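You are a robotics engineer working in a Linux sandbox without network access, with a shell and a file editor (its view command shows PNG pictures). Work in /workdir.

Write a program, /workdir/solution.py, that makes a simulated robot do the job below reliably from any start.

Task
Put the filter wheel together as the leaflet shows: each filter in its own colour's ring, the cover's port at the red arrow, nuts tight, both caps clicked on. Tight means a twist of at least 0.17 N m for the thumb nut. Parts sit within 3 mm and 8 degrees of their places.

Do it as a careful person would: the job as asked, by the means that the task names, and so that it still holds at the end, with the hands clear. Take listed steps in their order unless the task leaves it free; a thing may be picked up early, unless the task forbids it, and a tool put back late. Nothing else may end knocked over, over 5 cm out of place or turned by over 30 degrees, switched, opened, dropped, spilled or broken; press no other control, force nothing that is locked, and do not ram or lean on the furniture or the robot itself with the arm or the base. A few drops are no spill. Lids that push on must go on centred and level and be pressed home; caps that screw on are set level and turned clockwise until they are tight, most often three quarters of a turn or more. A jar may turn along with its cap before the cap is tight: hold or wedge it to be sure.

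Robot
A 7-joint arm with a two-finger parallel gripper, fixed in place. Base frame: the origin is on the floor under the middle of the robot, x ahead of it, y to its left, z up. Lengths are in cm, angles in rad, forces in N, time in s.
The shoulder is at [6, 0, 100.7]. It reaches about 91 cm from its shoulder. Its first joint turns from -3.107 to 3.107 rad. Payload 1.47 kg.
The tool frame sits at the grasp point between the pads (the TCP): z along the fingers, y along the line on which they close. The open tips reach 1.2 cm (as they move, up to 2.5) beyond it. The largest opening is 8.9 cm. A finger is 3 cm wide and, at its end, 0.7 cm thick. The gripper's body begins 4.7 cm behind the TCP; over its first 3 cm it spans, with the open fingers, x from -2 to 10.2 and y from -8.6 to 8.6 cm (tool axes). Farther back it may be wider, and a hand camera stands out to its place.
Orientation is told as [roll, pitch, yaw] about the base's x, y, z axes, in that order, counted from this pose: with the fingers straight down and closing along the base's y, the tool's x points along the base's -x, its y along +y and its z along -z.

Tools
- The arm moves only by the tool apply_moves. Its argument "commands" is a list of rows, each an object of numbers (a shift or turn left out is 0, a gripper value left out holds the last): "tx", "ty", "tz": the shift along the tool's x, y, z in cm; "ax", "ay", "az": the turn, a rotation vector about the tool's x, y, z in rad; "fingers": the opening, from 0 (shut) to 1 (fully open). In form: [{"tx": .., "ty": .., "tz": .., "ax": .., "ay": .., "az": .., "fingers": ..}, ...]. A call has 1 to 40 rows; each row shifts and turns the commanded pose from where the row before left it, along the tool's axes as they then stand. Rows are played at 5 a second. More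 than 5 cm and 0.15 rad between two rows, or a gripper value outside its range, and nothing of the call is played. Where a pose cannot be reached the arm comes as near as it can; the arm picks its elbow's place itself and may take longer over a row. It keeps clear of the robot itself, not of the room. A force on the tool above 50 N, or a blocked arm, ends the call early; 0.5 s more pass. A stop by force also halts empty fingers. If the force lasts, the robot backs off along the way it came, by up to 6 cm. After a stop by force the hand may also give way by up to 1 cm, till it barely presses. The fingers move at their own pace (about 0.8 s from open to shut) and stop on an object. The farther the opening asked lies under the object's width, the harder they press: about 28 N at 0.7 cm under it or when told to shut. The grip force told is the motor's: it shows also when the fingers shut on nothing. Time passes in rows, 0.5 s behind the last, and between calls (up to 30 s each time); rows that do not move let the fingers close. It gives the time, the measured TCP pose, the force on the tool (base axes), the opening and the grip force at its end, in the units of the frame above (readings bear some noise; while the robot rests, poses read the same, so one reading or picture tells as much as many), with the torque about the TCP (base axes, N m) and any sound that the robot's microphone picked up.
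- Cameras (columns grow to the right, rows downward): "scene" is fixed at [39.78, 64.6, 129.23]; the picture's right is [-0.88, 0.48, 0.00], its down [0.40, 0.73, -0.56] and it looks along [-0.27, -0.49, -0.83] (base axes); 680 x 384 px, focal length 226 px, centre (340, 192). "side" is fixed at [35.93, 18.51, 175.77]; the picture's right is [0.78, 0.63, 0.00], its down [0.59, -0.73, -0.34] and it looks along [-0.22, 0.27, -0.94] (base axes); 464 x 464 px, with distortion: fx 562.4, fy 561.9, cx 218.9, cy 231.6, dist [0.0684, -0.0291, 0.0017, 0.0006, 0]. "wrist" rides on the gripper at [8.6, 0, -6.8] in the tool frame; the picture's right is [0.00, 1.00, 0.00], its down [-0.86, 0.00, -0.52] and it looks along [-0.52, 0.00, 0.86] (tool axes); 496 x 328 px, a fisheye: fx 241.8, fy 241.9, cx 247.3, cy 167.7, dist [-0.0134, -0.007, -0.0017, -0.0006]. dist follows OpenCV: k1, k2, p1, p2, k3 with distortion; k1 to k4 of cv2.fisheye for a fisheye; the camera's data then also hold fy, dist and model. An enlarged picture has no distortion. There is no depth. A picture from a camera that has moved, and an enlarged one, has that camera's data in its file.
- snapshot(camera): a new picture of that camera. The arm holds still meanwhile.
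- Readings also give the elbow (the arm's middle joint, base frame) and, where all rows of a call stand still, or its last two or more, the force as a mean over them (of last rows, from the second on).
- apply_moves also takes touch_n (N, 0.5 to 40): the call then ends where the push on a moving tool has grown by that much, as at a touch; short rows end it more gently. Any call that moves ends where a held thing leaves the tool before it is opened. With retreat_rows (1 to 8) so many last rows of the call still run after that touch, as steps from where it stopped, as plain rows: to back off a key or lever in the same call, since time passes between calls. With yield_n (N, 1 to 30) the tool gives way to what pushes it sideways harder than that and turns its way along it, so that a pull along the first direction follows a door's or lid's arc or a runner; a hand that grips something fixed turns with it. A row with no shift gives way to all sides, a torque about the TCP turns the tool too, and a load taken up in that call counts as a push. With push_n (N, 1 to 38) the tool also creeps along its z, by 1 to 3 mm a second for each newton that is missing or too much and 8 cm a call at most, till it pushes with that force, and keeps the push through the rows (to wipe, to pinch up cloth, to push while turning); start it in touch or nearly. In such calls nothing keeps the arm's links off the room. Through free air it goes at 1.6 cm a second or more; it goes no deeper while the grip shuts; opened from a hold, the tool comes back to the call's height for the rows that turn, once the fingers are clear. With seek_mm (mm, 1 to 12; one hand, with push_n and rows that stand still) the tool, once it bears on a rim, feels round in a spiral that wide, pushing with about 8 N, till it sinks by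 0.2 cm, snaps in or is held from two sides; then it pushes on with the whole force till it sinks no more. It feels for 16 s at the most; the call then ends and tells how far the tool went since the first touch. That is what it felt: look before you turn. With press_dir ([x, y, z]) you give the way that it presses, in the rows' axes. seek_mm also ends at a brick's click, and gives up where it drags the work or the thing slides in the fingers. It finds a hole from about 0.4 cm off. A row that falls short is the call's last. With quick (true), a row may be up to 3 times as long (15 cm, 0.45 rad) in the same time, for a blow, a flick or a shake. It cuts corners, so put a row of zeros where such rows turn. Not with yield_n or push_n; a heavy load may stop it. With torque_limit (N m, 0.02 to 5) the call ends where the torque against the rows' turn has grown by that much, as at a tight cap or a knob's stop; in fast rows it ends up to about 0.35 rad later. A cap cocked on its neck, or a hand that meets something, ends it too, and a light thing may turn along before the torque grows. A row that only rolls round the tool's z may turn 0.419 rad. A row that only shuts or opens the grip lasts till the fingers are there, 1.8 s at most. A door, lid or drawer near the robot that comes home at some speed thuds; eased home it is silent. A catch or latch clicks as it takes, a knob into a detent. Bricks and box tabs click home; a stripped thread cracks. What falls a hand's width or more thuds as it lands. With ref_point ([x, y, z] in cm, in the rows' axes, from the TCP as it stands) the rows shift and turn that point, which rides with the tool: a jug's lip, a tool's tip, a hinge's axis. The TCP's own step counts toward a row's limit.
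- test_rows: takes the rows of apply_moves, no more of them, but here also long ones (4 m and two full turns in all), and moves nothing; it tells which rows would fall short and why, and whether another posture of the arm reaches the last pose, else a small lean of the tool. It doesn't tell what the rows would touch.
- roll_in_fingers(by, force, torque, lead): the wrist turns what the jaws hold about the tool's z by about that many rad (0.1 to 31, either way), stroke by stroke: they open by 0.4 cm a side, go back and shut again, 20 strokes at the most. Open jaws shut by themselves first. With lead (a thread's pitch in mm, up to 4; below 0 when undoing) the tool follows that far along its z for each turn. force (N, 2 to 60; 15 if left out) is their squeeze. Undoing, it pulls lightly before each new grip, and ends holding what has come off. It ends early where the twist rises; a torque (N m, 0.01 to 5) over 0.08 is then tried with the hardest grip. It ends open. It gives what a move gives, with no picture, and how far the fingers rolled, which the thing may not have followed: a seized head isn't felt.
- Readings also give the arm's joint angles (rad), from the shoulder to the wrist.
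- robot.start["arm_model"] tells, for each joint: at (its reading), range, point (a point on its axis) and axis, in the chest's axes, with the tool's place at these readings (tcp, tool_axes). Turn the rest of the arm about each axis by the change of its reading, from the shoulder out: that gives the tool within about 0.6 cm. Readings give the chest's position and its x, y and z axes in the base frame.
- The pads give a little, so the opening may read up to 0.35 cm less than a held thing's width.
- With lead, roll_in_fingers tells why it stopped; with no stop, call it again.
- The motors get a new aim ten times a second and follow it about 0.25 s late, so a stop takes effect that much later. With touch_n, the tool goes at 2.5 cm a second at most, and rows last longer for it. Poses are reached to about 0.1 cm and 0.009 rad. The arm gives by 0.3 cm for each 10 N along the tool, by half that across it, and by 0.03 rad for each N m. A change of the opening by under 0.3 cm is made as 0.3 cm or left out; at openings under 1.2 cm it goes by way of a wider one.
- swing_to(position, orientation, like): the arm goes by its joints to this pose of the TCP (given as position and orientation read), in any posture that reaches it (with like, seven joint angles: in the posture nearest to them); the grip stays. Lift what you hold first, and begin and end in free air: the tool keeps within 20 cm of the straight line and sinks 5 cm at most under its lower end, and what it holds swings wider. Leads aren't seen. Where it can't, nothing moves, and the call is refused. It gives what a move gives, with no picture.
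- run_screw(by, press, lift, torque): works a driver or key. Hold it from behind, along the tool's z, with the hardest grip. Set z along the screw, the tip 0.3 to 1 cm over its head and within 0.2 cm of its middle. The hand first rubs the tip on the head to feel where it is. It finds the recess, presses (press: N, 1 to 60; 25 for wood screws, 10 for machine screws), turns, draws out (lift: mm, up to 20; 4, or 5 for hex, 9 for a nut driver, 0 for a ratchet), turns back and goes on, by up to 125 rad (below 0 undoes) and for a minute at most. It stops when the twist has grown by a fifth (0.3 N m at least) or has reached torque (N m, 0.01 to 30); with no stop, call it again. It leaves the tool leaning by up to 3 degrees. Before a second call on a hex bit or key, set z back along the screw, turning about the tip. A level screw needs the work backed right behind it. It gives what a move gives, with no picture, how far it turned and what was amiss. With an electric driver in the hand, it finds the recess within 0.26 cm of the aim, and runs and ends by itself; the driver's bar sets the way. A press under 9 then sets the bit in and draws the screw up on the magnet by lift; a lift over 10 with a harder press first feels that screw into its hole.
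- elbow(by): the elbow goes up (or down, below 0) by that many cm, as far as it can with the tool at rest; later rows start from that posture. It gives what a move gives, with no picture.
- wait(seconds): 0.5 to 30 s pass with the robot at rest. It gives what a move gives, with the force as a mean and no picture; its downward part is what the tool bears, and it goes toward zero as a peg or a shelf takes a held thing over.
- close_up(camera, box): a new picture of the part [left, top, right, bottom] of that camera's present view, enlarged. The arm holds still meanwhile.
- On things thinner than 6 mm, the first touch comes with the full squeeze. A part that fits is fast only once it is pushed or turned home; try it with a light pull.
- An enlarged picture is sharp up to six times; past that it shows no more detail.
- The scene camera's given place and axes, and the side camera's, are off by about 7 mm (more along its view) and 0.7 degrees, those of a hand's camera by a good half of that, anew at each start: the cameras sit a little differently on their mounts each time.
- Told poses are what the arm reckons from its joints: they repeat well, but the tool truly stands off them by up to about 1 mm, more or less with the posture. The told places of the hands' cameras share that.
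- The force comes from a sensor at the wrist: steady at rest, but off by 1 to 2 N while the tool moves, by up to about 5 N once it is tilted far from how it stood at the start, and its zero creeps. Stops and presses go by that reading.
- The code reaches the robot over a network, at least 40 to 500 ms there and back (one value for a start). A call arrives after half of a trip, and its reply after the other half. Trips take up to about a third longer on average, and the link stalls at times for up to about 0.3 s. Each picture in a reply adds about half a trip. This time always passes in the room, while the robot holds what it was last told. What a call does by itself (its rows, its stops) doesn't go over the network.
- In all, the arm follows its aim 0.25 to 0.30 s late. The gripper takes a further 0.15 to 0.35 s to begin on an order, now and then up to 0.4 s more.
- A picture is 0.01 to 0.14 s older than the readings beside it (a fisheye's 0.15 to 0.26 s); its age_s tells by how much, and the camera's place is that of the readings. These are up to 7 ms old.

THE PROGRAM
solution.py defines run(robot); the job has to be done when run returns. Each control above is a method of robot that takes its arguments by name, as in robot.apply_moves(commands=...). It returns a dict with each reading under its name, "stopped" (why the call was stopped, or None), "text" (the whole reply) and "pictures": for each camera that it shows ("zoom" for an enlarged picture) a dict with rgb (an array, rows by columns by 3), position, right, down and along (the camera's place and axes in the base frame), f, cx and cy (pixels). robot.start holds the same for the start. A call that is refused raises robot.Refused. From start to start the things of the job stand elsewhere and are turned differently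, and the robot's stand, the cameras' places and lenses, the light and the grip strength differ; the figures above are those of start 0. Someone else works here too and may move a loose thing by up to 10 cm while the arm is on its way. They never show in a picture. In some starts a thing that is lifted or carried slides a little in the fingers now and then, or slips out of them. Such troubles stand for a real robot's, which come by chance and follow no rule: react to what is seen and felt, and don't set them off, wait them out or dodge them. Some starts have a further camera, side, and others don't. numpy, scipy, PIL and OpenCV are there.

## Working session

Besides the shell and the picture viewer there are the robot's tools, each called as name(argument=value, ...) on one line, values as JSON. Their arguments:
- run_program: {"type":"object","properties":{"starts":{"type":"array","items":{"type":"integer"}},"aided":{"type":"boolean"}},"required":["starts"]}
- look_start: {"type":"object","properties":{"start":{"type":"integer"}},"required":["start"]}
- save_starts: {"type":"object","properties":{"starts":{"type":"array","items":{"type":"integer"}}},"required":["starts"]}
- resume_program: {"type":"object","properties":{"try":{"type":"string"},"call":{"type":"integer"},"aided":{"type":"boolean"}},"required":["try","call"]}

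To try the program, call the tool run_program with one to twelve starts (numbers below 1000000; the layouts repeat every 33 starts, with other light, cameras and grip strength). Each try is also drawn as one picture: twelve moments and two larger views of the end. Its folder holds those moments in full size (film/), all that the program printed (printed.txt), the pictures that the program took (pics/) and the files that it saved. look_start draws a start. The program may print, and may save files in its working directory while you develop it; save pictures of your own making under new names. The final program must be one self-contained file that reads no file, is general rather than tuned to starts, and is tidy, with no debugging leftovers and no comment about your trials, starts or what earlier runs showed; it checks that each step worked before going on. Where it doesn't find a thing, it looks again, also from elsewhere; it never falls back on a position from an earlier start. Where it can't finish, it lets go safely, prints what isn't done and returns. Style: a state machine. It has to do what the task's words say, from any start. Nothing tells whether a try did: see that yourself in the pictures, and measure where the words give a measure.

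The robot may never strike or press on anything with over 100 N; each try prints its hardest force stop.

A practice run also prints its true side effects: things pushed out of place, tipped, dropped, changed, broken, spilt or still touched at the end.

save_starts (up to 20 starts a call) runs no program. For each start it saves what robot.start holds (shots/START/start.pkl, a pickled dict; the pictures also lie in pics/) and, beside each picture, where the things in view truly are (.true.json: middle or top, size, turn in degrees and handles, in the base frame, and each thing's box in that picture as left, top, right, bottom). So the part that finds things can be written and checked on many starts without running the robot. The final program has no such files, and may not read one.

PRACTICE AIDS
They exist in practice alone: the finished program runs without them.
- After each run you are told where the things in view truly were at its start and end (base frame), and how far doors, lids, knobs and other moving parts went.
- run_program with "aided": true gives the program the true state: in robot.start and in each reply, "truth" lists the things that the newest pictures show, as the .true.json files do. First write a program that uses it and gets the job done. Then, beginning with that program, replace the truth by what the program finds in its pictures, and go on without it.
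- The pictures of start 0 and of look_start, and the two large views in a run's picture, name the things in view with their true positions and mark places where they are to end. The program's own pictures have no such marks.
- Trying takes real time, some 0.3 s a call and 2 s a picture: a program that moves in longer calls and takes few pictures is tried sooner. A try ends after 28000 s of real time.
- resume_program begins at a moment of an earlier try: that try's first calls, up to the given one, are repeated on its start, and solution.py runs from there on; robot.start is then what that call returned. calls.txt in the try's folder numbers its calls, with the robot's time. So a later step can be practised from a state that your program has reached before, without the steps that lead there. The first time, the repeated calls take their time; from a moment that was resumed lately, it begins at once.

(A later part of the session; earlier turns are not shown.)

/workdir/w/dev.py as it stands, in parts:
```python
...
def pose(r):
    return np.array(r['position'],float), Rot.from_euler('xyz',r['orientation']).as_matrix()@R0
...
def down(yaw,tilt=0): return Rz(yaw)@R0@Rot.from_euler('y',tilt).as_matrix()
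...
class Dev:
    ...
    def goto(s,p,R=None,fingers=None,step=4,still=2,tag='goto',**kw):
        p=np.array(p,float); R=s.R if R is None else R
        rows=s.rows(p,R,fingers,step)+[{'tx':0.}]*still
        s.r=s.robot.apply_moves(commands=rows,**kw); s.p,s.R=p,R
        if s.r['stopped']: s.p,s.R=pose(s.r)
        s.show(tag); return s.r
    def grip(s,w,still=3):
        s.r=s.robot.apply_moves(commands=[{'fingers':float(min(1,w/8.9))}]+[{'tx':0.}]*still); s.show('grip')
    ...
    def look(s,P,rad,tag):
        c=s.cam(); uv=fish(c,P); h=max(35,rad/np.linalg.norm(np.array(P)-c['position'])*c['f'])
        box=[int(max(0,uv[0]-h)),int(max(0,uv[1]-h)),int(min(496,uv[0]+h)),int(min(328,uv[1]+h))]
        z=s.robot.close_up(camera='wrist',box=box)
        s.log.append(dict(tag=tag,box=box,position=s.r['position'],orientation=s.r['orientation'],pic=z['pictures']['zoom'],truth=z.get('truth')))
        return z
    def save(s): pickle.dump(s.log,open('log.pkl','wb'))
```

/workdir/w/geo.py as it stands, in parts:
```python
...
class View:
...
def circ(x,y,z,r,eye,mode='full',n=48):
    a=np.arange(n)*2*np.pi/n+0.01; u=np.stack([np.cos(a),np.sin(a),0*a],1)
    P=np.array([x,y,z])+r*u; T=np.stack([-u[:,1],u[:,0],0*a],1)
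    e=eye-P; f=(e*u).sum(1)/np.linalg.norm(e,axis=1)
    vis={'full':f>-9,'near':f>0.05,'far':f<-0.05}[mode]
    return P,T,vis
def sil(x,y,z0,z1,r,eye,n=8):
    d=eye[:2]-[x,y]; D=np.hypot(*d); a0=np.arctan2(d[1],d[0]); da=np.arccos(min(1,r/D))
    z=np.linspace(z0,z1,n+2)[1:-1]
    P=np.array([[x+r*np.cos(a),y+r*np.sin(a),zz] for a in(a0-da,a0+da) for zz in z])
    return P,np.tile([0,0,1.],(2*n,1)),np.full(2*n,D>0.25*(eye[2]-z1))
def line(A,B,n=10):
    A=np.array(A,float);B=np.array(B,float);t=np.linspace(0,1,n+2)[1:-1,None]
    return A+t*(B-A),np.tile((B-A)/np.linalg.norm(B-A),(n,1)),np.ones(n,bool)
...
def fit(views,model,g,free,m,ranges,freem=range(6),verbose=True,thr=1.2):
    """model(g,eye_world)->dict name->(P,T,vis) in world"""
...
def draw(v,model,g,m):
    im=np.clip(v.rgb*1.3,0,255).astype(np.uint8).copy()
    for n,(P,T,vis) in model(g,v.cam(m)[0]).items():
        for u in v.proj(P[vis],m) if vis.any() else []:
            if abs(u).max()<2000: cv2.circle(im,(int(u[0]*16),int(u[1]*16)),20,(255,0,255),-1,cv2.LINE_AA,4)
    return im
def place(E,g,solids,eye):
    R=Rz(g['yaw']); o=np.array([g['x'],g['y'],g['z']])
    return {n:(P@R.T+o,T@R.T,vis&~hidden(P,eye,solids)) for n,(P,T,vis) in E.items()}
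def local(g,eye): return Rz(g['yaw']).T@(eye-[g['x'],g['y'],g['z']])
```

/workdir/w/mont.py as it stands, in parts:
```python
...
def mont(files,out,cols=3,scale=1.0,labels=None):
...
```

View /workdir/w/a.png

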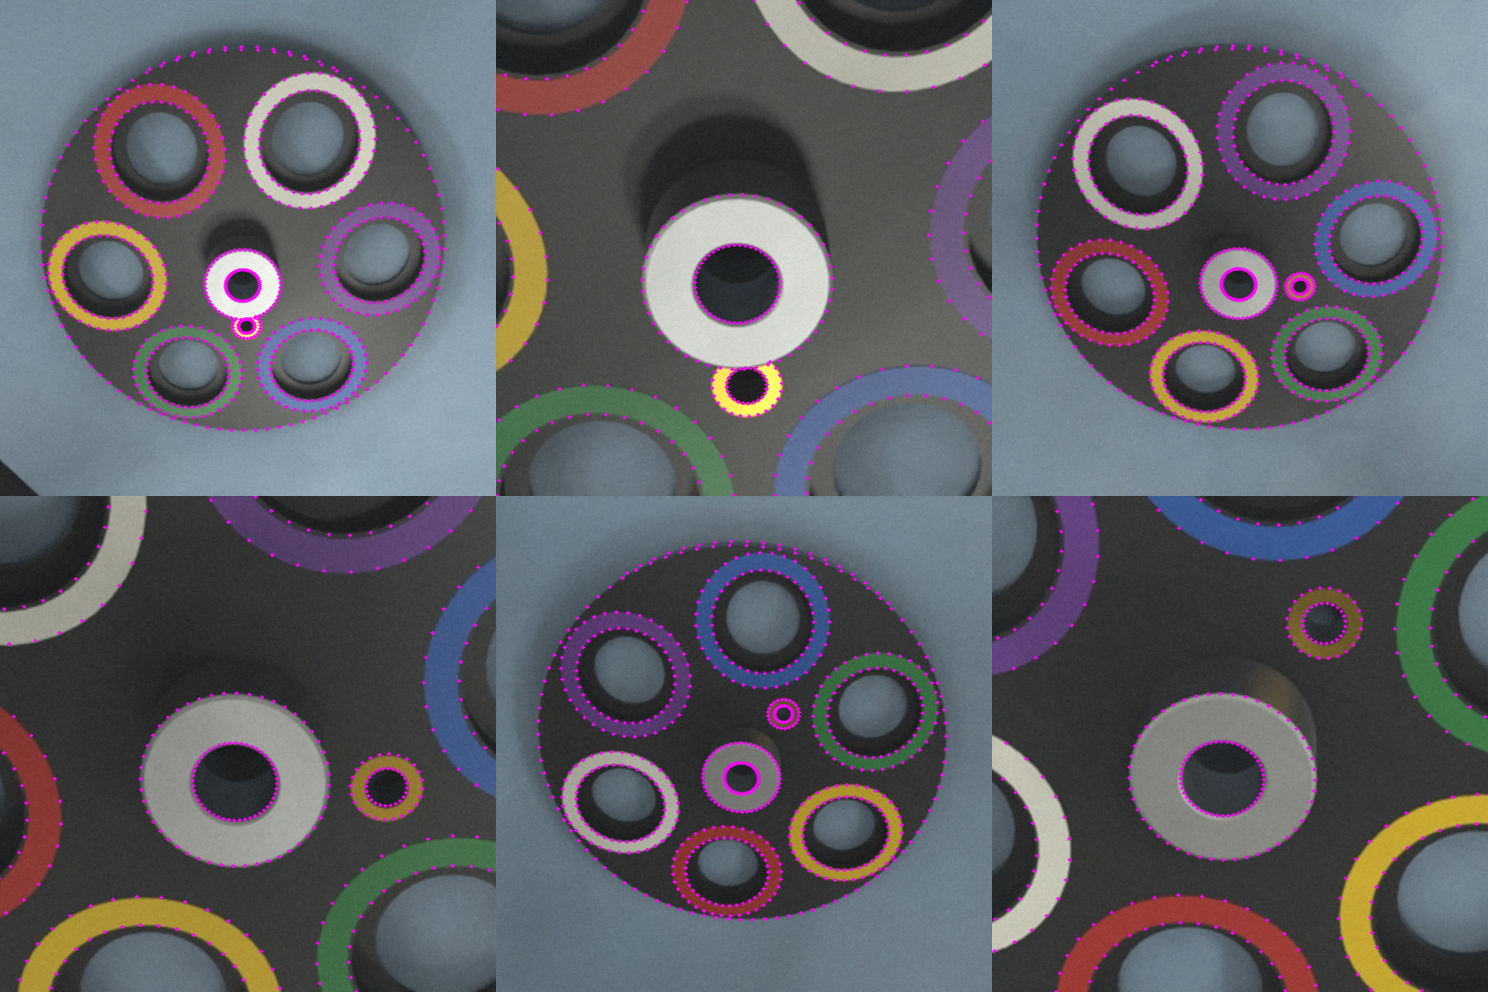

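```bash
cd /workdir; cat > w/g_all.py <<'E'
import sys; sys.path.insert(0,'/workdir/w')
from g_disc import *
m=np.zeros(7)
g.update(ro=1.95,ri=1.5,hr=1.2,br=.52,pro=.49,pri=.28,yaw=np.radians(-29))
g,m=fit(V[::2],disc,g,['x','y','yaw'],m,[.5,.3,.2,.1],verbose=False)
g,m=fit(V,disc,g,[k for k in g if k not in('z','R')],m,[.1,.05])
pickle.dump(m,open('w/m0.pkl','wb'))
E
cat > w/g_base.py <<'E'
import sys; sys.path.insert(0,'/workdir/w')
from geo import *; from mont import mont
L=pickle.load(open('runs/005_start0/log.pkl','rb'))
V=[View(l['pic']) for l in L if l['tag'] in('hub','post+','post-','base')]
def base(g,eye):
    e=local(g,eye);E={}
    a,b=g['a'],g['b']; C=[(a,b,0),(-a,b,0),(-a,-b,0),(a,-b,0)]
    for i in range(4):
        E[f'l{i}']=line(C[i],C[(i+1)%4],16)
        E[f's{i}']=circ(np.sign(C[i][0])*g['sx'],np.sign(C[i][1])*g['sy'],0,g['sr'],e,n=12)
    E['plate']=circ(0,0,g['ph'],g['pr'],e); E['plateb']=circ(0,0,0,g['pr'],e,'near')
    E['sht']=circ(0,0,g['sh'],g['srt'],e,n=24); E['shs']=sil(0,0,g['ph'],g['sh']-.2,g['shr'],e)
    px,py=g['pp']*np.cos(g['pa']),g['pp']*np.sin(g['pa'])
    E['pint']=circ(px,py,g['pinh'],g['pinrt'],e,n=12); E['pins']=sil(px,py,g['ph'],g['pinh']-.1,g['pinr'],e,5);E['pinb']=circ(px,py,g['ph'],g['pinr'],e,'near',n=12)
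    E['wo']=circ(0,g['wy'],g['wz'],g['wro'],e);E['wi']=circ(0,g['wy'],g['wz'],g['wri'],e)
    S=[(0,0,0,g['sh'],g['shr']),(px,py,0,g['pinh'],g['pinr'])]
    for s in(1,-1):
        x=s*g['px']
        E[f'pt{s}']=circ(x,0,g['posth'],g['postr'],e,n=24);E[f'ps{s}']=sil(x,0,0,g['posth'],g['postr'],e)
        E[f'st{s}']=circ(x,0,g['studh'],g['studrt'],e,n=12);E[f'ss{s}']=sil(x,0,g['posth'],g['studh']-.1,g['studr'],e,5)
        S+=[(x,0,0,g['posth'],g['postr']),(x,0,0,g['studh']-.1,g['studr'])]
    return place(E,g,S,e)
g=dict(x=13.7,y=43.4,z=77.6,yaw=.017,a=10,b=8,sx=8.8,sy=6.8,sr=.35,ph=.3,pr=2.6,sh=3.0,srt=.3,shr=.45,pp=2.1,pa=1.05,pinh=1.1,pinrt=.12,pinr=.2,wy=-4.5,wz=0.02,wro=1.6,wri=1.3,px=8.6,posth=4.2,postr=.7,studh=5.7,studrt=.2,studr=.3)
if __name__=='__main__':
    m=pickle.load(open('w/m0.pkl','rb'))
    g,m=fit(V[3::4],base,g,['x','y','z','yaw'],m,[.6,.4,.3],freem=[])
    mont([draw(v,base,g,m) for v in V[8:12]+V[4:6]],'w/a.png',3,1)
E
python3 w/g_all.py; python3 w/g_base.py
```

```text
med |res| mm 0.08088065839435746 4755
{'x': -14.741, 'y': 36.737, 'yaw': -0.556, 'th': 0.725, 'pr': 4.505, 'ro': 1.959, 'ri': 1.496, 'hh': 1.239, 'hr': 1.201, 'br': 0.536, 'pp': 2.101, 'py': -0.001, 'pro': 0.487, 'pri': 0.279}
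mount [ 0.664  -0.3531  0.7749 -0.0053 -0.0184  0.031   0.    ]
{'bore': (476, 0.1), 'hub': (472, 0.11), 'i0': (230, 0.09), 'i1': (225, 0.09), 'i2': (235, 0.06), 'i3': (241, 0.08), 'i4': (238, 0.06), 'i5': (235, 0.1), 'o0': (232, 0.07), 'o1': (235, 0.06), 'o2': (243, 0.07), 'o3': (241, 0.08), 'o4': (243, 0.08), 'o5': (238, 0.08), 'pi': (240, 0.1), 'po': (228, 0.06), 'rim': (441, 0.07), 'rimb': (62, 0.09)}
per view [0.11, 0.11, 0.08, 0.14, 0.1, 0.07, 0.05, 0.12, 0.04, 0.08]
med |res| mm 0.7574042040022583 2464
{'x': 13.664, 'y': 43.464, 'z': 77.836, 'yaw': -0.021}
mount [ 0.664  -0.3531  0.7749 -0.0053 -0.0184  0.031   0.    ]
{'l0': (92, 0.31), 'l1': (87, 0.29), 'l2': (96, 0.16), 'l3': (87, 0.36), 'pinb': (33, 1.43), 'pins': (60, 0.52), 'pint': (65, 0.9), 'plate': (265, 0.91), 'plateb': (109, 0.47), 'ps-1': (81, 0.63), 'ps1': (95, 0.45), 'pt-1': (120, 0.81), 'pt1': (118, 0.72), 's0': (65, 1.05), 's1': (67, 1.09), 's2': (66, 0.73), 's3': (72, 1.03), 'shs': (80, 0.5), 'sht': (99, 0.86), 'ss-1': (51, 0.82), 'ss1': (60, 0.89), 'st-1': (45, 0.89), 'st1': (61, 0.97), 'wi': (204, 1.19), 'wo': (286, 1.02)}
per view [0.76, 0.74, 0.79, 0.78, 0.7, 0.78]
```

View /workdir/w/a.png

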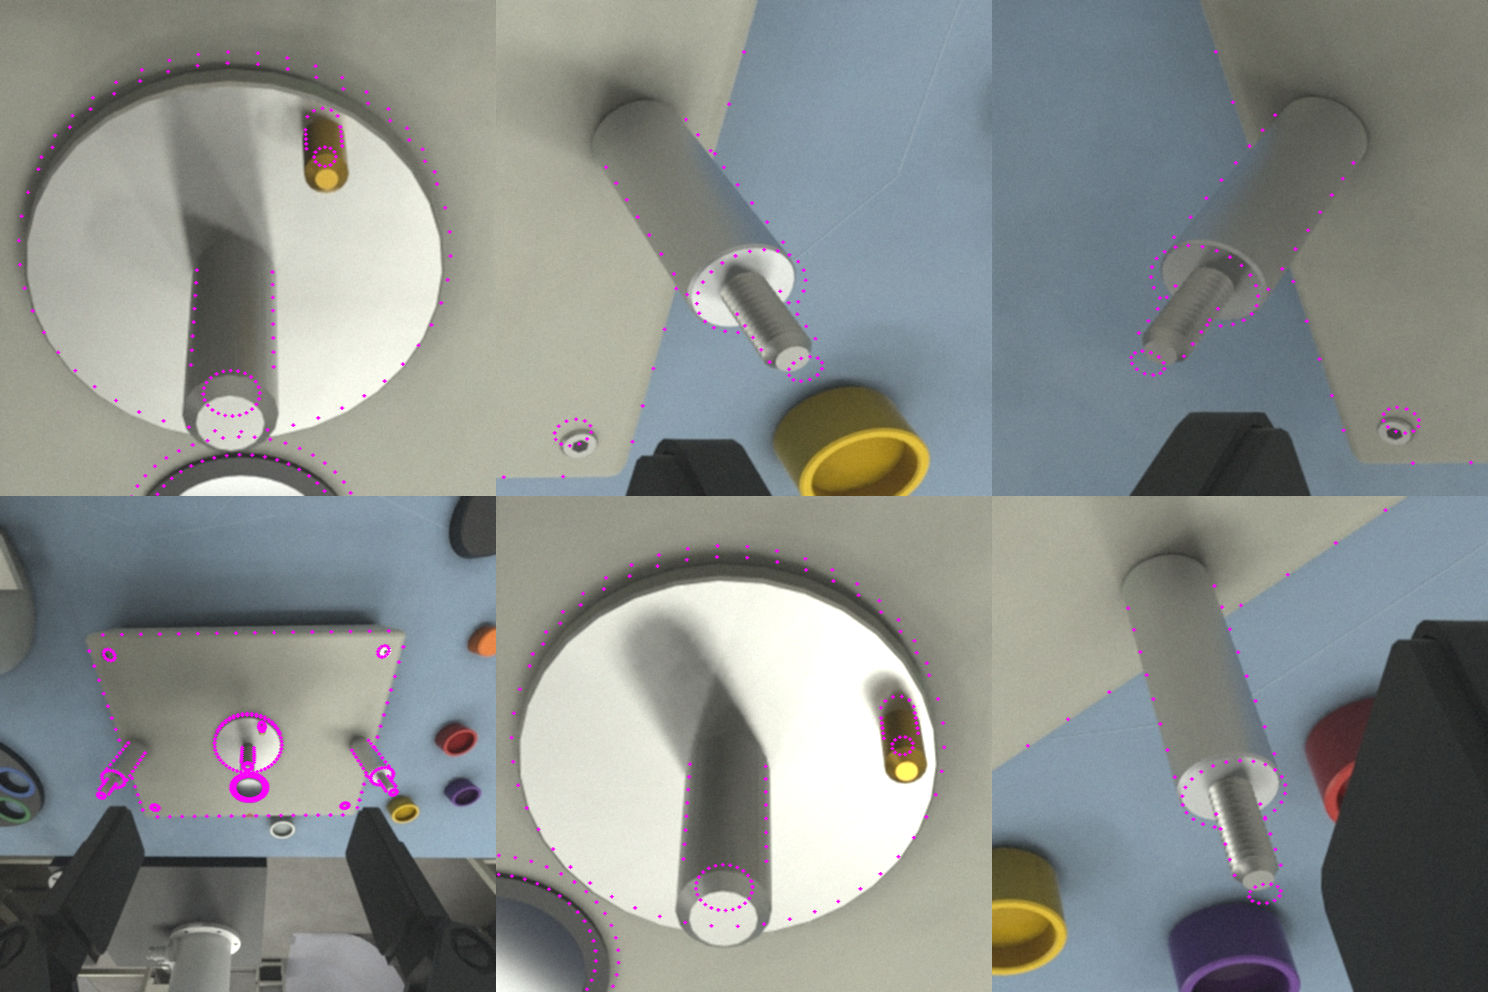

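```bash
cd /workdir; cat > w/g_b2.py <<'E'
import sys; sys.path.insert(0,'/workdir/w')
from g_base import *
m=pickle.load(open('w/m0.pkl','rb'))
g.update(x=13.664,y=43.464,z=77.836,yaw=-.021,sx=8.8,sy=6.9,sr=.3,pr=2.5,sh=3.3,srt=.35,shr=.5,pinh=1.4,wy=-4.5,wro=1.5,wri=1.2,px=8.5,studh=5.6)
F=[k for k in g if k not in('a',)]
g,m=fit(V,base,g,F,m,[.15,.1,.07],freem=[])
g,m=fit(V,base,g,F,m,[.06,.04])
pickle.dump((g,m),open('w/b0.pkl','wb'))
mont([draw(v,base,g,m) for v in V[8:12]+V[4:6]],'w/a.png',3,.8)
E
time python3 w/g_b2.py | tail -5
```

```text
med |res| mm 0.18036882500799503 3662
{'x': 13.691, 'y': 43.476, 'z': 75.961, 'yaw': -0.055, 'b': 8.003, 'sx': 8.84, 'sy': 6.948, 'sr': 0.339, 'ph': 0.612, 'pr': 2.478, 'sh': 3.404, 'srt': 0.497, 'shr': 0.488, 'pp': 2.101, 'pa': 1.055, 'pinh': 1.375, 'pinrt': 0.174, 'pinr': 0.203, 'wy': -4.504, 'wz': 0.261, 'wro': 1.497, 'wri': 1.157, 'px': 8.517, 'posth': 4.112, 'postr': 0.698, 'studh': 5.561, 'studrt': 0.195, 'studr': 0.298}
mount [ 1.0475 -1.24    2.3748 -0.0029 -0.0367  0.0599  0.    ]
{'l0': (81, 0.25), 'l1': (140, 0.15), 'l2': (99, 0.14), 'l3': (136, 0.12), 'pinb': (61, 0.19), 'pins': (78, 0.13), 'pint': (103, 0.21), 'plate': (505, 0.17), 'plateb': (167, 0.28), 'ps-1': (142, 0.14), 'ps1': (177, 0.11), 'pt-1': (217, 0.2), 'pt1': (211, 0.2), 's0': (68, 0.41), 's1': (47, 0.55), 's2': (66, 0.37), 's3': (68, 0.47), 'shs': (150, 0.19), 'sht': (247, 0.13), 'ss-1': (83, 0.13), 'ss1': (108, 0.15), 'st-1': (100, 0.13), 'st1': (125, 0.18), 'wi': (144, 0.24), 'wo': (339, 0.17)}
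per view [0.1, 0.09, 0.09, 0.4, 0.14, 0.11, 0.06, 0.29, 0.11, 0.04, 0.06, 0.26, 0.12, 0.06, 0.17, 0.26, 0.12, 0.1, 0.07, 0.27, 0.13, 0.05, 0.06, 0.28]
real	9m29.473s
user	9m27.478s
sys	0m0.566s
```

View /workdir/w/a.png

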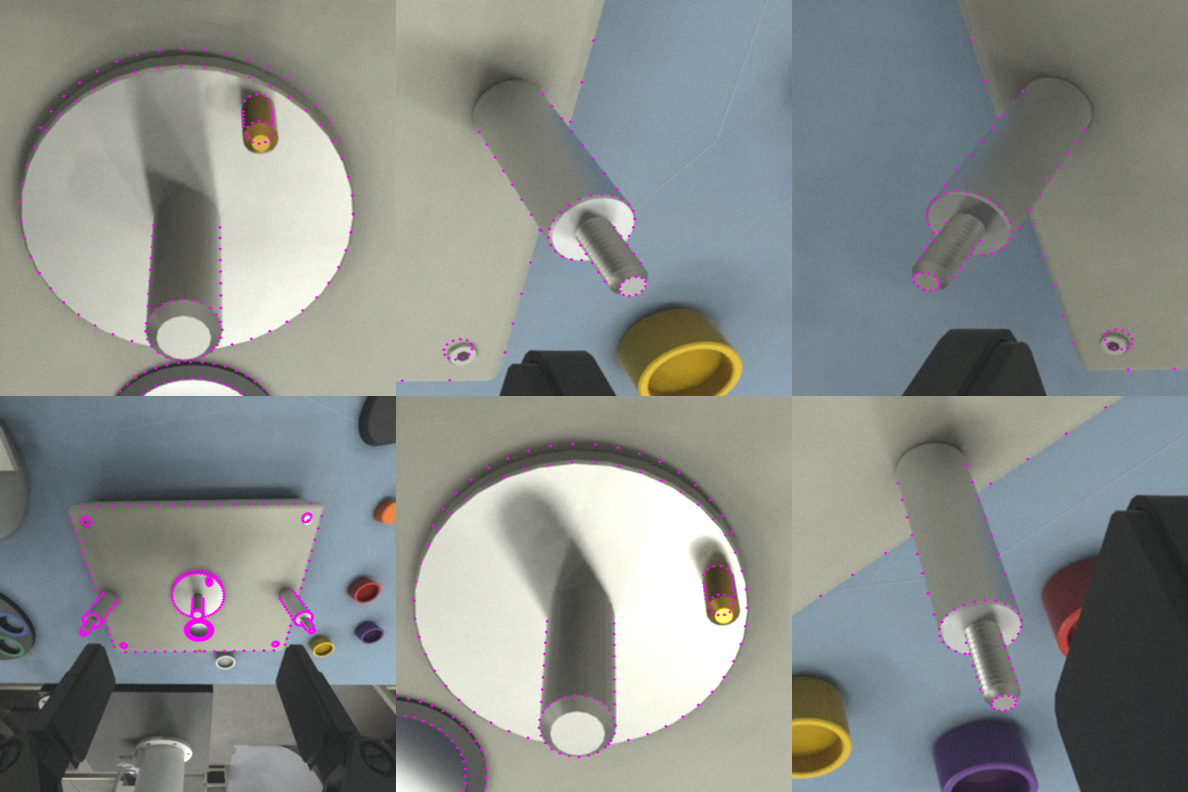

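```bash
cd /workdir
cat > w/t1.py <<'E'
import sys; sys.path.insert(0,'/workdir/w')
from dev import *; from mont import mont
ims=[]
for s in range(33):
    d=pickle.load(open(f'shots/{s}/start.pkl','rb')); c=d['pictures']['wrist']; p,R=pose(d)
    M=R.T@np.array([c['right'],c['down'],c['along']]).T
    if s%3==0: print(s,np.round(R.T@(c['position']-p),2),np.round(M[:,0],3),np.round(M[:,2],3),c['f'],c['fy'],c['cx'],c['cy'],c['dist'],c['rgb'].shape,d['grip_width'])
    ims.append(c['rgb'])
mont(ims[:30],'w/a.png',6,.6,list(range(33)))
E
python3 w/t1.py
```

```text
0 [ 8.66  0.1  -6.81] [-0.002  1.    -0.001] [-0.517  0.     0.856] 241.8 241.9 247.3 167.7 [-0.0134 -0.007  -0.0017 -0.0006] (328, 496, 3) 8.88
3 [ 8.78 -0.04 -6.84] [-0.     1.     0.001] [-0.517 -0.001  0.856] 241.8 241.9 247.3 167.7 [-0.0134 -0.007  -0.0017 -0.0006] (328, 496, 3) 8.88
6 [ 8.55  0.04 -6.87] [-0.     1.     0.001] [-0.516 -0.001  0.857] 241.8 241.9 247.3 167.7 [-0.0134 -0.007  -0.0017 -0.0006] (328, 496, 3) 8.87
9 [ 8.62 -0.12 -6.82] [-0.002  1.     0.   ] [-0.518 -0.001  0.856] 241.8 241.9 247.3 167.7 [-0.0134 -0.007  -0.0017 -0.0006] (328, 496, 3) 8.88
12 [ 8.73 -0.05 -6.82] [-0.001  1.    -0.001] [-0.518  0.     0.856] 241.8 241.9 247.3 167.7 [-0.0134 -0.007  -0.0017 -0.0006] (328, 496, 3) 8.89
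15 [ 8.63  0.14 -6.84] [ 0.003  1.    -0.002] [-0.517  0.004  0.856] 241.8 241.9 247.3 167.7 [-0.0134 -0.007  -0.0017 -0.0006] (328, 496, 3) 8.88
18 [ 8.5  -0.09 -6.47] [ 0.002  1.    -0.001] [-0.518  0.002  0.856] 241.8 241.9 247.3 167.7 [-0.0134 -0.007  -0.0017 -0.0006] (328, 496, 3) 8.87
21 [ 8.58 -0.04 -6.84] [-0.  1. -0.] [-0.518  0.     0.855] 241.8 241.9 247.3 167.7 [-0.0134 -0.007  -0.0017 -0.0006] (328, 496, 3) 8.88
24 [ 8.73 -0.09 -6.83] [0.002 1.    0.   ] [-0.516  0.001  0.857] 241.8 241.9 247.3 167.7 [-0.0134 -0.007  -0.0017 -0.0006] (328, 496, 3) 8.87
27 [ 8.63 -0.17 -6.83] [0.    1.    0.001] [-0.516 -0.     0.856] 241.8 241.9 247.3 167.7 [-0.0134 -0.007  -0.0017 -0.0006] (328, 496, 3) 8.88
30 [ 8.59 -0.13 -6.86] [ 0.     1.    -0.001] [-0.516  0.001  0.856] 241.8 241.9 247.3 167.7 [-0.0134 -0.007  -0.0017 -0.0006] (328, 496, 3) 8.9
```

View /workdir/w/a.png

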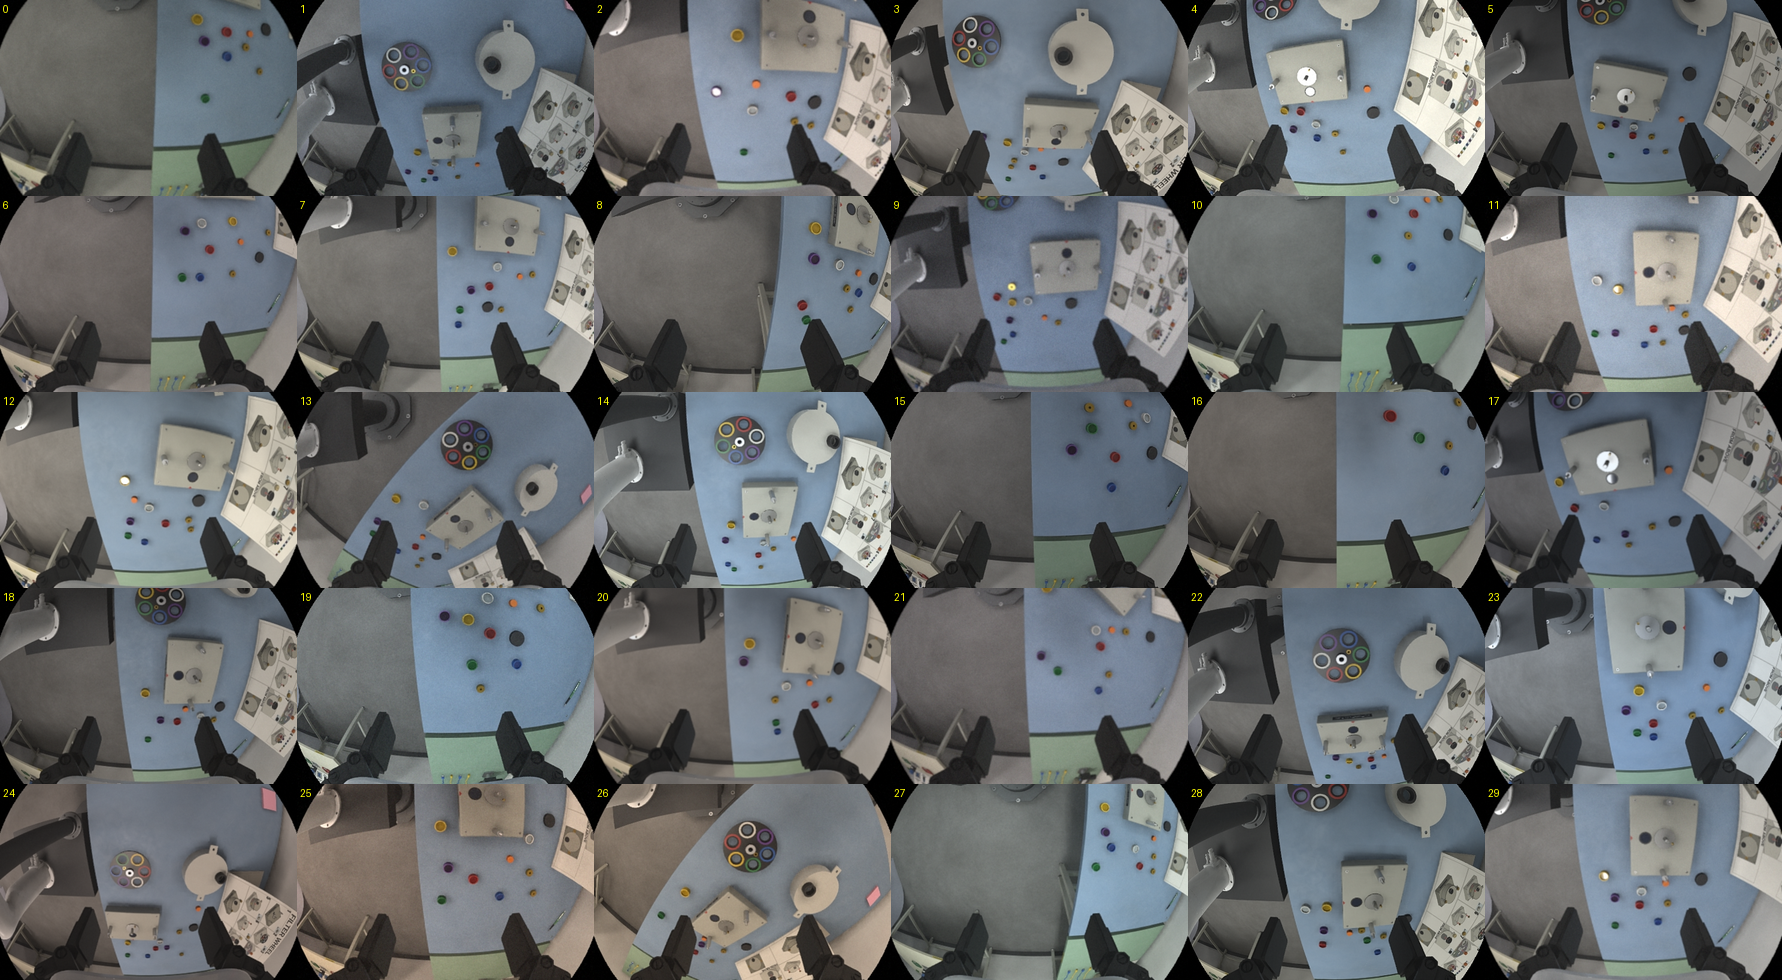

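```bash
cd /workdir; cat > solution.py <<'E'
import sys; sys.path.insert(0,'/workdir/w')
from dev import *
def run(robot):
    D=Dev(robot)
    def show(tag=''):
        r=D.r; ex=[l for l in r['text'].split('\n') if not l.split(':')[0] in ('time_s','position','orientation','wrist_force','torque','grip_width','grasp_force','joint angles','elbow','chest position','chest axes','mean force') and not l.startswith('joints allow')]
        print(tag,r['position'],r['orientation'],r['joint angles'],r['wrist_force'][2],r['grip_width'],r['time_s'],r['stopped'],ex)
    D.show=show
    def sync(): D.p,D.R=pose(D.r)
    def swing(p,yaw,j2=0):
        b=np.arctan2(p[1],p[0]-6); t=time.time()
        D.r=robot.swing_to(position=list(map(float,p)),orientation=[0,0,float(yaw)],like=[float(b),j2,0,2,0,1.2,float(b-yaw-np.pi)]); D.p,D.R=np.array(p,float),down(yaw); show(f'swing {time.time()-t:.1f}')
    swing([14.4,42.1,94.5],-2.4)
    for t in np.linspace(0,1,6)[1:]: D.goto(np.array([14.4,42.1,94.5])*(1-t)+t*np.array([-14.8,36.6,93]),down(-2.4+.9*t),still=0,tag='line')
    swing([-14.8,36.6,93],-1.5)
    c=np.array([-14.8,36.6,75.])
    for yaw,tilt,h,off in [(-1.0,0,10,[0,0]),(-1.0,0,20,[0,0]),(-1,0,12,[7,-3]),(-1,0,12,[-7,3]),(0.6,0,10,[0,0]),(1.7,0,10,[0,0]),(0.6,0.4,12,[0,0]),(0.6,-0.35,12,[0,0]),(-1,0,12,[0,0]),(-2.6,0,10,[0,0]),(-2.6,.4,12,[0,0]),(-2.6,-.35,12,[0,0]),(-3.8,0,10,[0,0])]:
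        R=down(yaw,tilt); back=(h+6.8)*0.6-8.6
        D.goto(c-R@[-back,0,h]+[*off,0],R,still=4,tag='cal'); 
        if 'out of reach' in D.r['text']: sync()
        D.look(c,7.5,'disc')
    D.goto(c+[0,0,20],down(-2)); 
    swing([45,36,85],-1.57)
    for w in (8.9,4.2,2.8,0):
        D.grip(w); 
        z=robot.close_up(camera='side',box=[230,300,400,464]); 
        D.look(D.p+[0,0,-1.5],5,'fingers')
        D.goto([45,36,77.2]); D.goto([45,36,74.5],step=0.15,touch_n=2,tag='touch'); D.r=robot.wait(seconds=.5); show('rest'); sync(); D.goto([45,36,85])
    D.grip(8.9)
    c=np.array([33.,48,75])
    L=[([32.7,42.2,75],2.2,'filter'),([31.6,50.6,75],2,'shaftcap'),([35.9,49.5,75],2,'nut'),([28.3,57.7,75],3,'dust')]
    for yaw in (0,-1.57,-3.1):
        D.goto([32,50,86],down(yaw),still=4)
        for P,rad,t in L: D.look(P,rad,t)
    D.goto([30,45,100],down(-1.57))
    for w in (8.9,4.2,2.8):
        D.grip(w); robot.close_up(camera='scene',box=[150,20,450,300]); 
    D.goto([30,45,100],down(-0.2)); robot.close_up(camera='scene',box=[150,20,450,300]);
    D.save()
E
```

```text
(no output)
```

run_program(starts=[0], aided=true)

```text
start 0: the program crashed; ended at 11 s after 7 calls; force stops 0; side effects: none; picture: runs/007_start0/film.png
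truly, at the start (base frame, cm): filter wheel base middle [13.7, 43.4, 78.6], turned 1.0 degrees; filter disc middle [-14.8, 36.6, 75.0], turned -89.0 degrees; camera filter middle [32.7, 42.2, 74.7], turned -4.0 degrees; camera filter middle [30.7, 33.2, 74.7], turned 74.0 degrees; camera filter middle [53.5, 38.9, 74.7], turned 174.0 degrees; camera filter middle [39.7, 43.4, 74.7], turned 20.0 degrees; camera filter middle [36.2, 35.7, 74.7], turned -112.0 degrees; camera filter middle [17.6, 30.5, 74.7], turned 109.0 degrees; wheel cover middle [-8.7, 54.6, 77.1], turned 1.0 degrees; shaft cap middle [31.6, 50.6, 74.6], turned -60.0 degrees; thumb nut middle [35.9, 49.5, 74.7], turned -7.0 degrees; thumb nut middle [42.8, 57.8, 74.7], turned 2.0 degrees; dust cap middle [28.3, 57.7, 74.6], turned -79.0 degrees
truly, at the end (base frame, cm): filter wheel base middle [13.7, 43.4, 78.6], turned 1.0 degrees; filter disc middle [-14.8, 36.6, 75.0], turned -89.0 degrees; camera filter middle [32.7, 42.2, 74.7], turned -4.0 degrees; camera filter middle [30.7, 33.2, 74.7], turned 74.0 degrees; camera filter middle [53.5, 38.9, 74.7], turned 174.0 degrees; camera filter middle [39.7, 43.4, 74.7], turned 20.0 degrees; camera filter middle [36.2, 35.7, 74.7], turned -112.0 degrees; camera filter middle [17.6, 30.5, 74.7], turned 109.0 degrees; wheel cover middle [-8.7, 54.6, 77.1], turned 1.0 degrees; shaft cap middle [31.6, 50.6, 74.6], turned -60.0 degrees; thumb nut middle [35.9, 49.5, 74.7], turned -7.0 degrees; thumb nut middle [42.8, 57.8, 74.7], turned 2.0 degrees; dust cap middle [28.3, 57.7, 74.6], turned -79.0 degrees
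swing 1.8 [14.43, 42.15, 94.47] [0.0, 0.0, -2.396] [1.347, -0.106, 0.026, 2.225, 0.003, 1.023, 0.627] 0.0 8.88 4.4 None []
line [8.6, 41.0, 94.24] [0.002, 0.0, -2.22] [1.403, -0.168, 0.101, 2.295, 0.019, 1.014, 0.571] -0.1 8.88 5.4 None []
line [2.71, 39.87, 93.89] [0.002, 0.0, -2.039] [1.468, -0.201, 0.178, 2.335, 0.04, 1.005, 0.518] -0.1 8.88 6.4 None []
line [-3.06, 38.79, 93.63] [0.003, 0.0, -1.862] [1.532, -0.208, 0.257, 2.346, 0.059, 0.998, 0.471] -0.2 8.88 7.5 None []
line [-8.94, 37.66, 93.31] [0.004, -0.002, -1.679] [1.597, -0.183, 0.339, 2.328, 0.07, 0.99, 0.429] -0.1 8.88 8.5 None []
line [-14.84, 36.58, 92.98] [0.005, -0.002, -1.498] [2.613, -0.131, -0.508, 2.278, -0.082, 0.984, 0.511] 0.1 8.88 10.4 None []
Traceback (most recent call last):
  File "solution.py", line 15, in run
    swing([-14.8,36.6,93],-1.5)
    ~~~~~^^^^^^^^^^^^^^^^^^^^^^
  File "solution.py", line 12, in swing
    D.r=robot.swing_to(position=list(map(float,p)),orientation=[0,0,float(yaw)],like=[float(b),j2,0,2,0,1.2,float(b-yaw-np.pi)]); D.p,D.R=np.array(p,float),down(yaw); show(f'swing {time.time()-t:.1f}')
        ~~~~~~~~~~~~~~^^^^^^^^^^^^^^^^^^^^^^^^^^^^^^^^^^^^^^^^^^^^^^^^^^^^^^^^^^^^^^^^^^^^^^^^^^^^^^^^^^^^^^^^^^^^^^^^^^^^^^^^^^
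Refused: it found no way there; nothing moved
```

```bash
cd /workdir; python3 - <<'E'
s=open('solution.py').read()
s=s.replace("    swing([-14.8,36.6,93],-1.5)\n","""    for yaw in (1.5,0.5,-1,-3,-4):
        t=time.time(); q=robot.test_rows(commands=[{'az':float(-(yaw+1.5))},{'tz':16.}]); print(yaw,round(time.time()-t,1),q)
""")
s=s.replace("swing([45,36,85],-1.57)","sync(); D.goto([45,36,95],down(-1.57)); D.goto([45,36,85])")
open('solution.py','w').write(s)
E
```

```text
(no output)
```

run_program(starts=[0], aided=true)

```text
start 0: the program ran to its end; ended at 116 s after 93 calls; force stops 0; side effects: none; picture: runs/008_start0/film.png
truly, at the start (base frame, cm): filter wheel base middle [13.7, 43.4, 78.6], turned 1.0 degrees; filter disc middle [-14.8, 36.6, 75.0], turned -89.0 degrees; camera filter middle [32.7, 42.2, 74.7], turned -4.0 degrees; camera filter middle [30.7, 33.2, 74.7], turned 74.0 degrees; camera filter middle [53.5, 38.9, 74.7], turned 174.0 degrees; camera filter middle [39.7, 43.4, 74.7], turned 20.0 degrees; camera filter middle [36.2, 35.7, 74.7], turned -112.0 degrees; camera filter middle [17.6, 30.5, 74.7], turned 109.0 degrees; wheel cover middle [-8.7, 54.6, 77.1], turned 1.0 degrees; shaft cap middle [31.6, 50.6, 74.6], turned -60.0 degrees; thumb nut middle [35.9, 49.5, 74.7], turned -7.0 degrees; thumb nut middle [42.8, 57.8, 74.7], turned 2.0 degrees; dust cap middle [28.3, 57.7, 74.6], turned -79.0 degrees
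truly, at the end (base frame, cm): filter wheel base middle [13.7, 43.4, 78.6], turned 1.0 degrees; filter disc middle [-14.8, 36.6, 75.0], turned -89.0 degrees; camera filter middle [32.7, 42.2, 74.7], turned -4.0 degrees; camera filter middle [30.7, 33.2, 74.7], turned 74.0 degrees; camera filter middle [53.5, 38.9, 74.7], turned 174.0 degrees; camera filter middle [39.7, 43.4, 74.7], turned 20.0 degrees; camera filter middle [36.2, 35.7, 74.7], turned -112.0 degrees; camera filter middle [17.6, 30.5, 74.7], turned 109.0 degrees; wheel cover middle [-8.7, 54.6, 77.1], turned 1.0 degrees; shaft cap middle [31.6, 50.6, 74.6], turned -60.0 degrees; thumb nut middle [35.9, 49.5, 74.7], turned -7.0 degrees; thumb nut middle [42.8, 57.8, 74.7], turned 2.0 degrees; dust cap middle [28.3, 57.7, 74.6], turned -79.0 degrees; leaflet middle [4.8, 77.8, 87.3], turned 12.0 degrees
.0, 0.0, -1.569] [-0.358, 1.435, 1.494, 1.887, -1.466, 1.456, -0.054] -0.2 2.8 78.2 None ['stops so far: 1']
goto [44.93, 36.07, 85.0] [0.0, 0.0, -1.569] [-0.361, 1.337, 1.639, 1.854, -1.328, 1.569, -0.072] -0.5 2.8 79.8 None ['stops so far: 1']
grip [44.93, 36.07, 84.99] [0.0, 0.0, -1.569] [-0.361, 1.337, 1.639, 1.854, -1.328, 1.569, -0.072] -0.4 0.0 81.8 None ['stops so far: 1']
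goto [44.96, 36.03, 77.19] [0.0, 0.0, -1.569] [-0.358, 1.424, 1.504, 1.887, -1.452, 1.463, -0.054] -0.2 0.0 83.5 None ['stops so far: 1']
touch [44.94, 36.04, 76.42] [0.0, 0.0, -1.569] [-0.356, 1.429, 1.489, 1.887, -1.461, 1.449, -0.052] 0.1 0.0 85.7 stopped in row 8: the force on the tool changed by as much as was asked; the commanded pose now lies on the row's line, as far along as the tool got ['stops so far: 1', "stopped in row 8: the force on the tool changed by as much as was asked; the commanded pose now lies on the row's line, as far along as the tool got"]
rest [44.95, 36.04, 76.42] [0.0, 0.0, -1.569] [-0.356, 1.429, 1.489, 1.887, -1.461, 1.449, -0.052] -0.2 0.0 86.8 None ['stops so far: 1']
goto [45.0, 36.03, 84.99] [0.002, 0.0, -1.569] [-0.363, 1.328, 1.632, 1.854, -1.321, 1.56, -0.075] -0.2 0.0 88.5 None ['stops so far: 1']
grip [45.01, 36.03, 84.98] [0.002, 0.0, -1.569] [-0.363, 1.328, 1.632, 1.854, -1.321, 1.56, -0.075] -0.2 8.88 90.9 None ['stops so far: 1']
goto [31.97, 49.97, 85.89] [-0.002, -0.002, -0.002] [0.086, 1.374, 1.66, 1.702, -1.365, 1.634, -1.339] -0.4 8.88 94.7 None ['stops so far: 1']
goto [32.0, 50.0, 85.94] [0.004, -0.002, -1.567] [0.082, 1.286, 1.593, 1.702, -1.29, 1.557, 0.211] -0.5 8.88 99.1 None ['stops so far: 1']
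goto [32.01, 50.01, 85.87] [0.002, 0.005, -3.096] [0.084, 1.18, 1.506, 1.71, -1.196, 1.461, 1.716] -0.4 8.88 103.2 None ['stops so far: 1']
goto [29.91, 45.01, 99.84] [0.003, 0.005, -1.571] [-0.035, 1.164, 1.88, 1.726, -1.115, 1.784, 0.234] -0.3 8.88 107.0 None ['stops so far: 1']
grip [29.91, 45.0, 99.84] [0.003, 0.005, -1.571] [-0.035, 1.164, 1.88, 1.726, -1.115, 1.784, 0.234] -0.4 8.88 108.4 None ['stops so far: 1']
grip [29.91, 45.01, 99.84] [0.003, 0.005, -1.571] [-0.035, 1.164, 1.88, 1.726, -1.115, 1.784, 0.234] -0.3 4.2 110.9 None ['stops so far: 1']
grip [29.91, 45.0, 99.84] [0.003, 0.005, -1.571] [-0.035, 1.164, 1.88, 1.726, -1.115, 1.784, 0.234] -0.4 2.8 112.9 None ['stops so far: 1']
goto [29.9, 45.01, 99.83] [0.004, -0.002, -0.202] [0.021, 1.299, 1.972, 1.712, -1.229, 1.909, -1.091] -0.3 2.8 116.1 None ['stops so far: 1']
```

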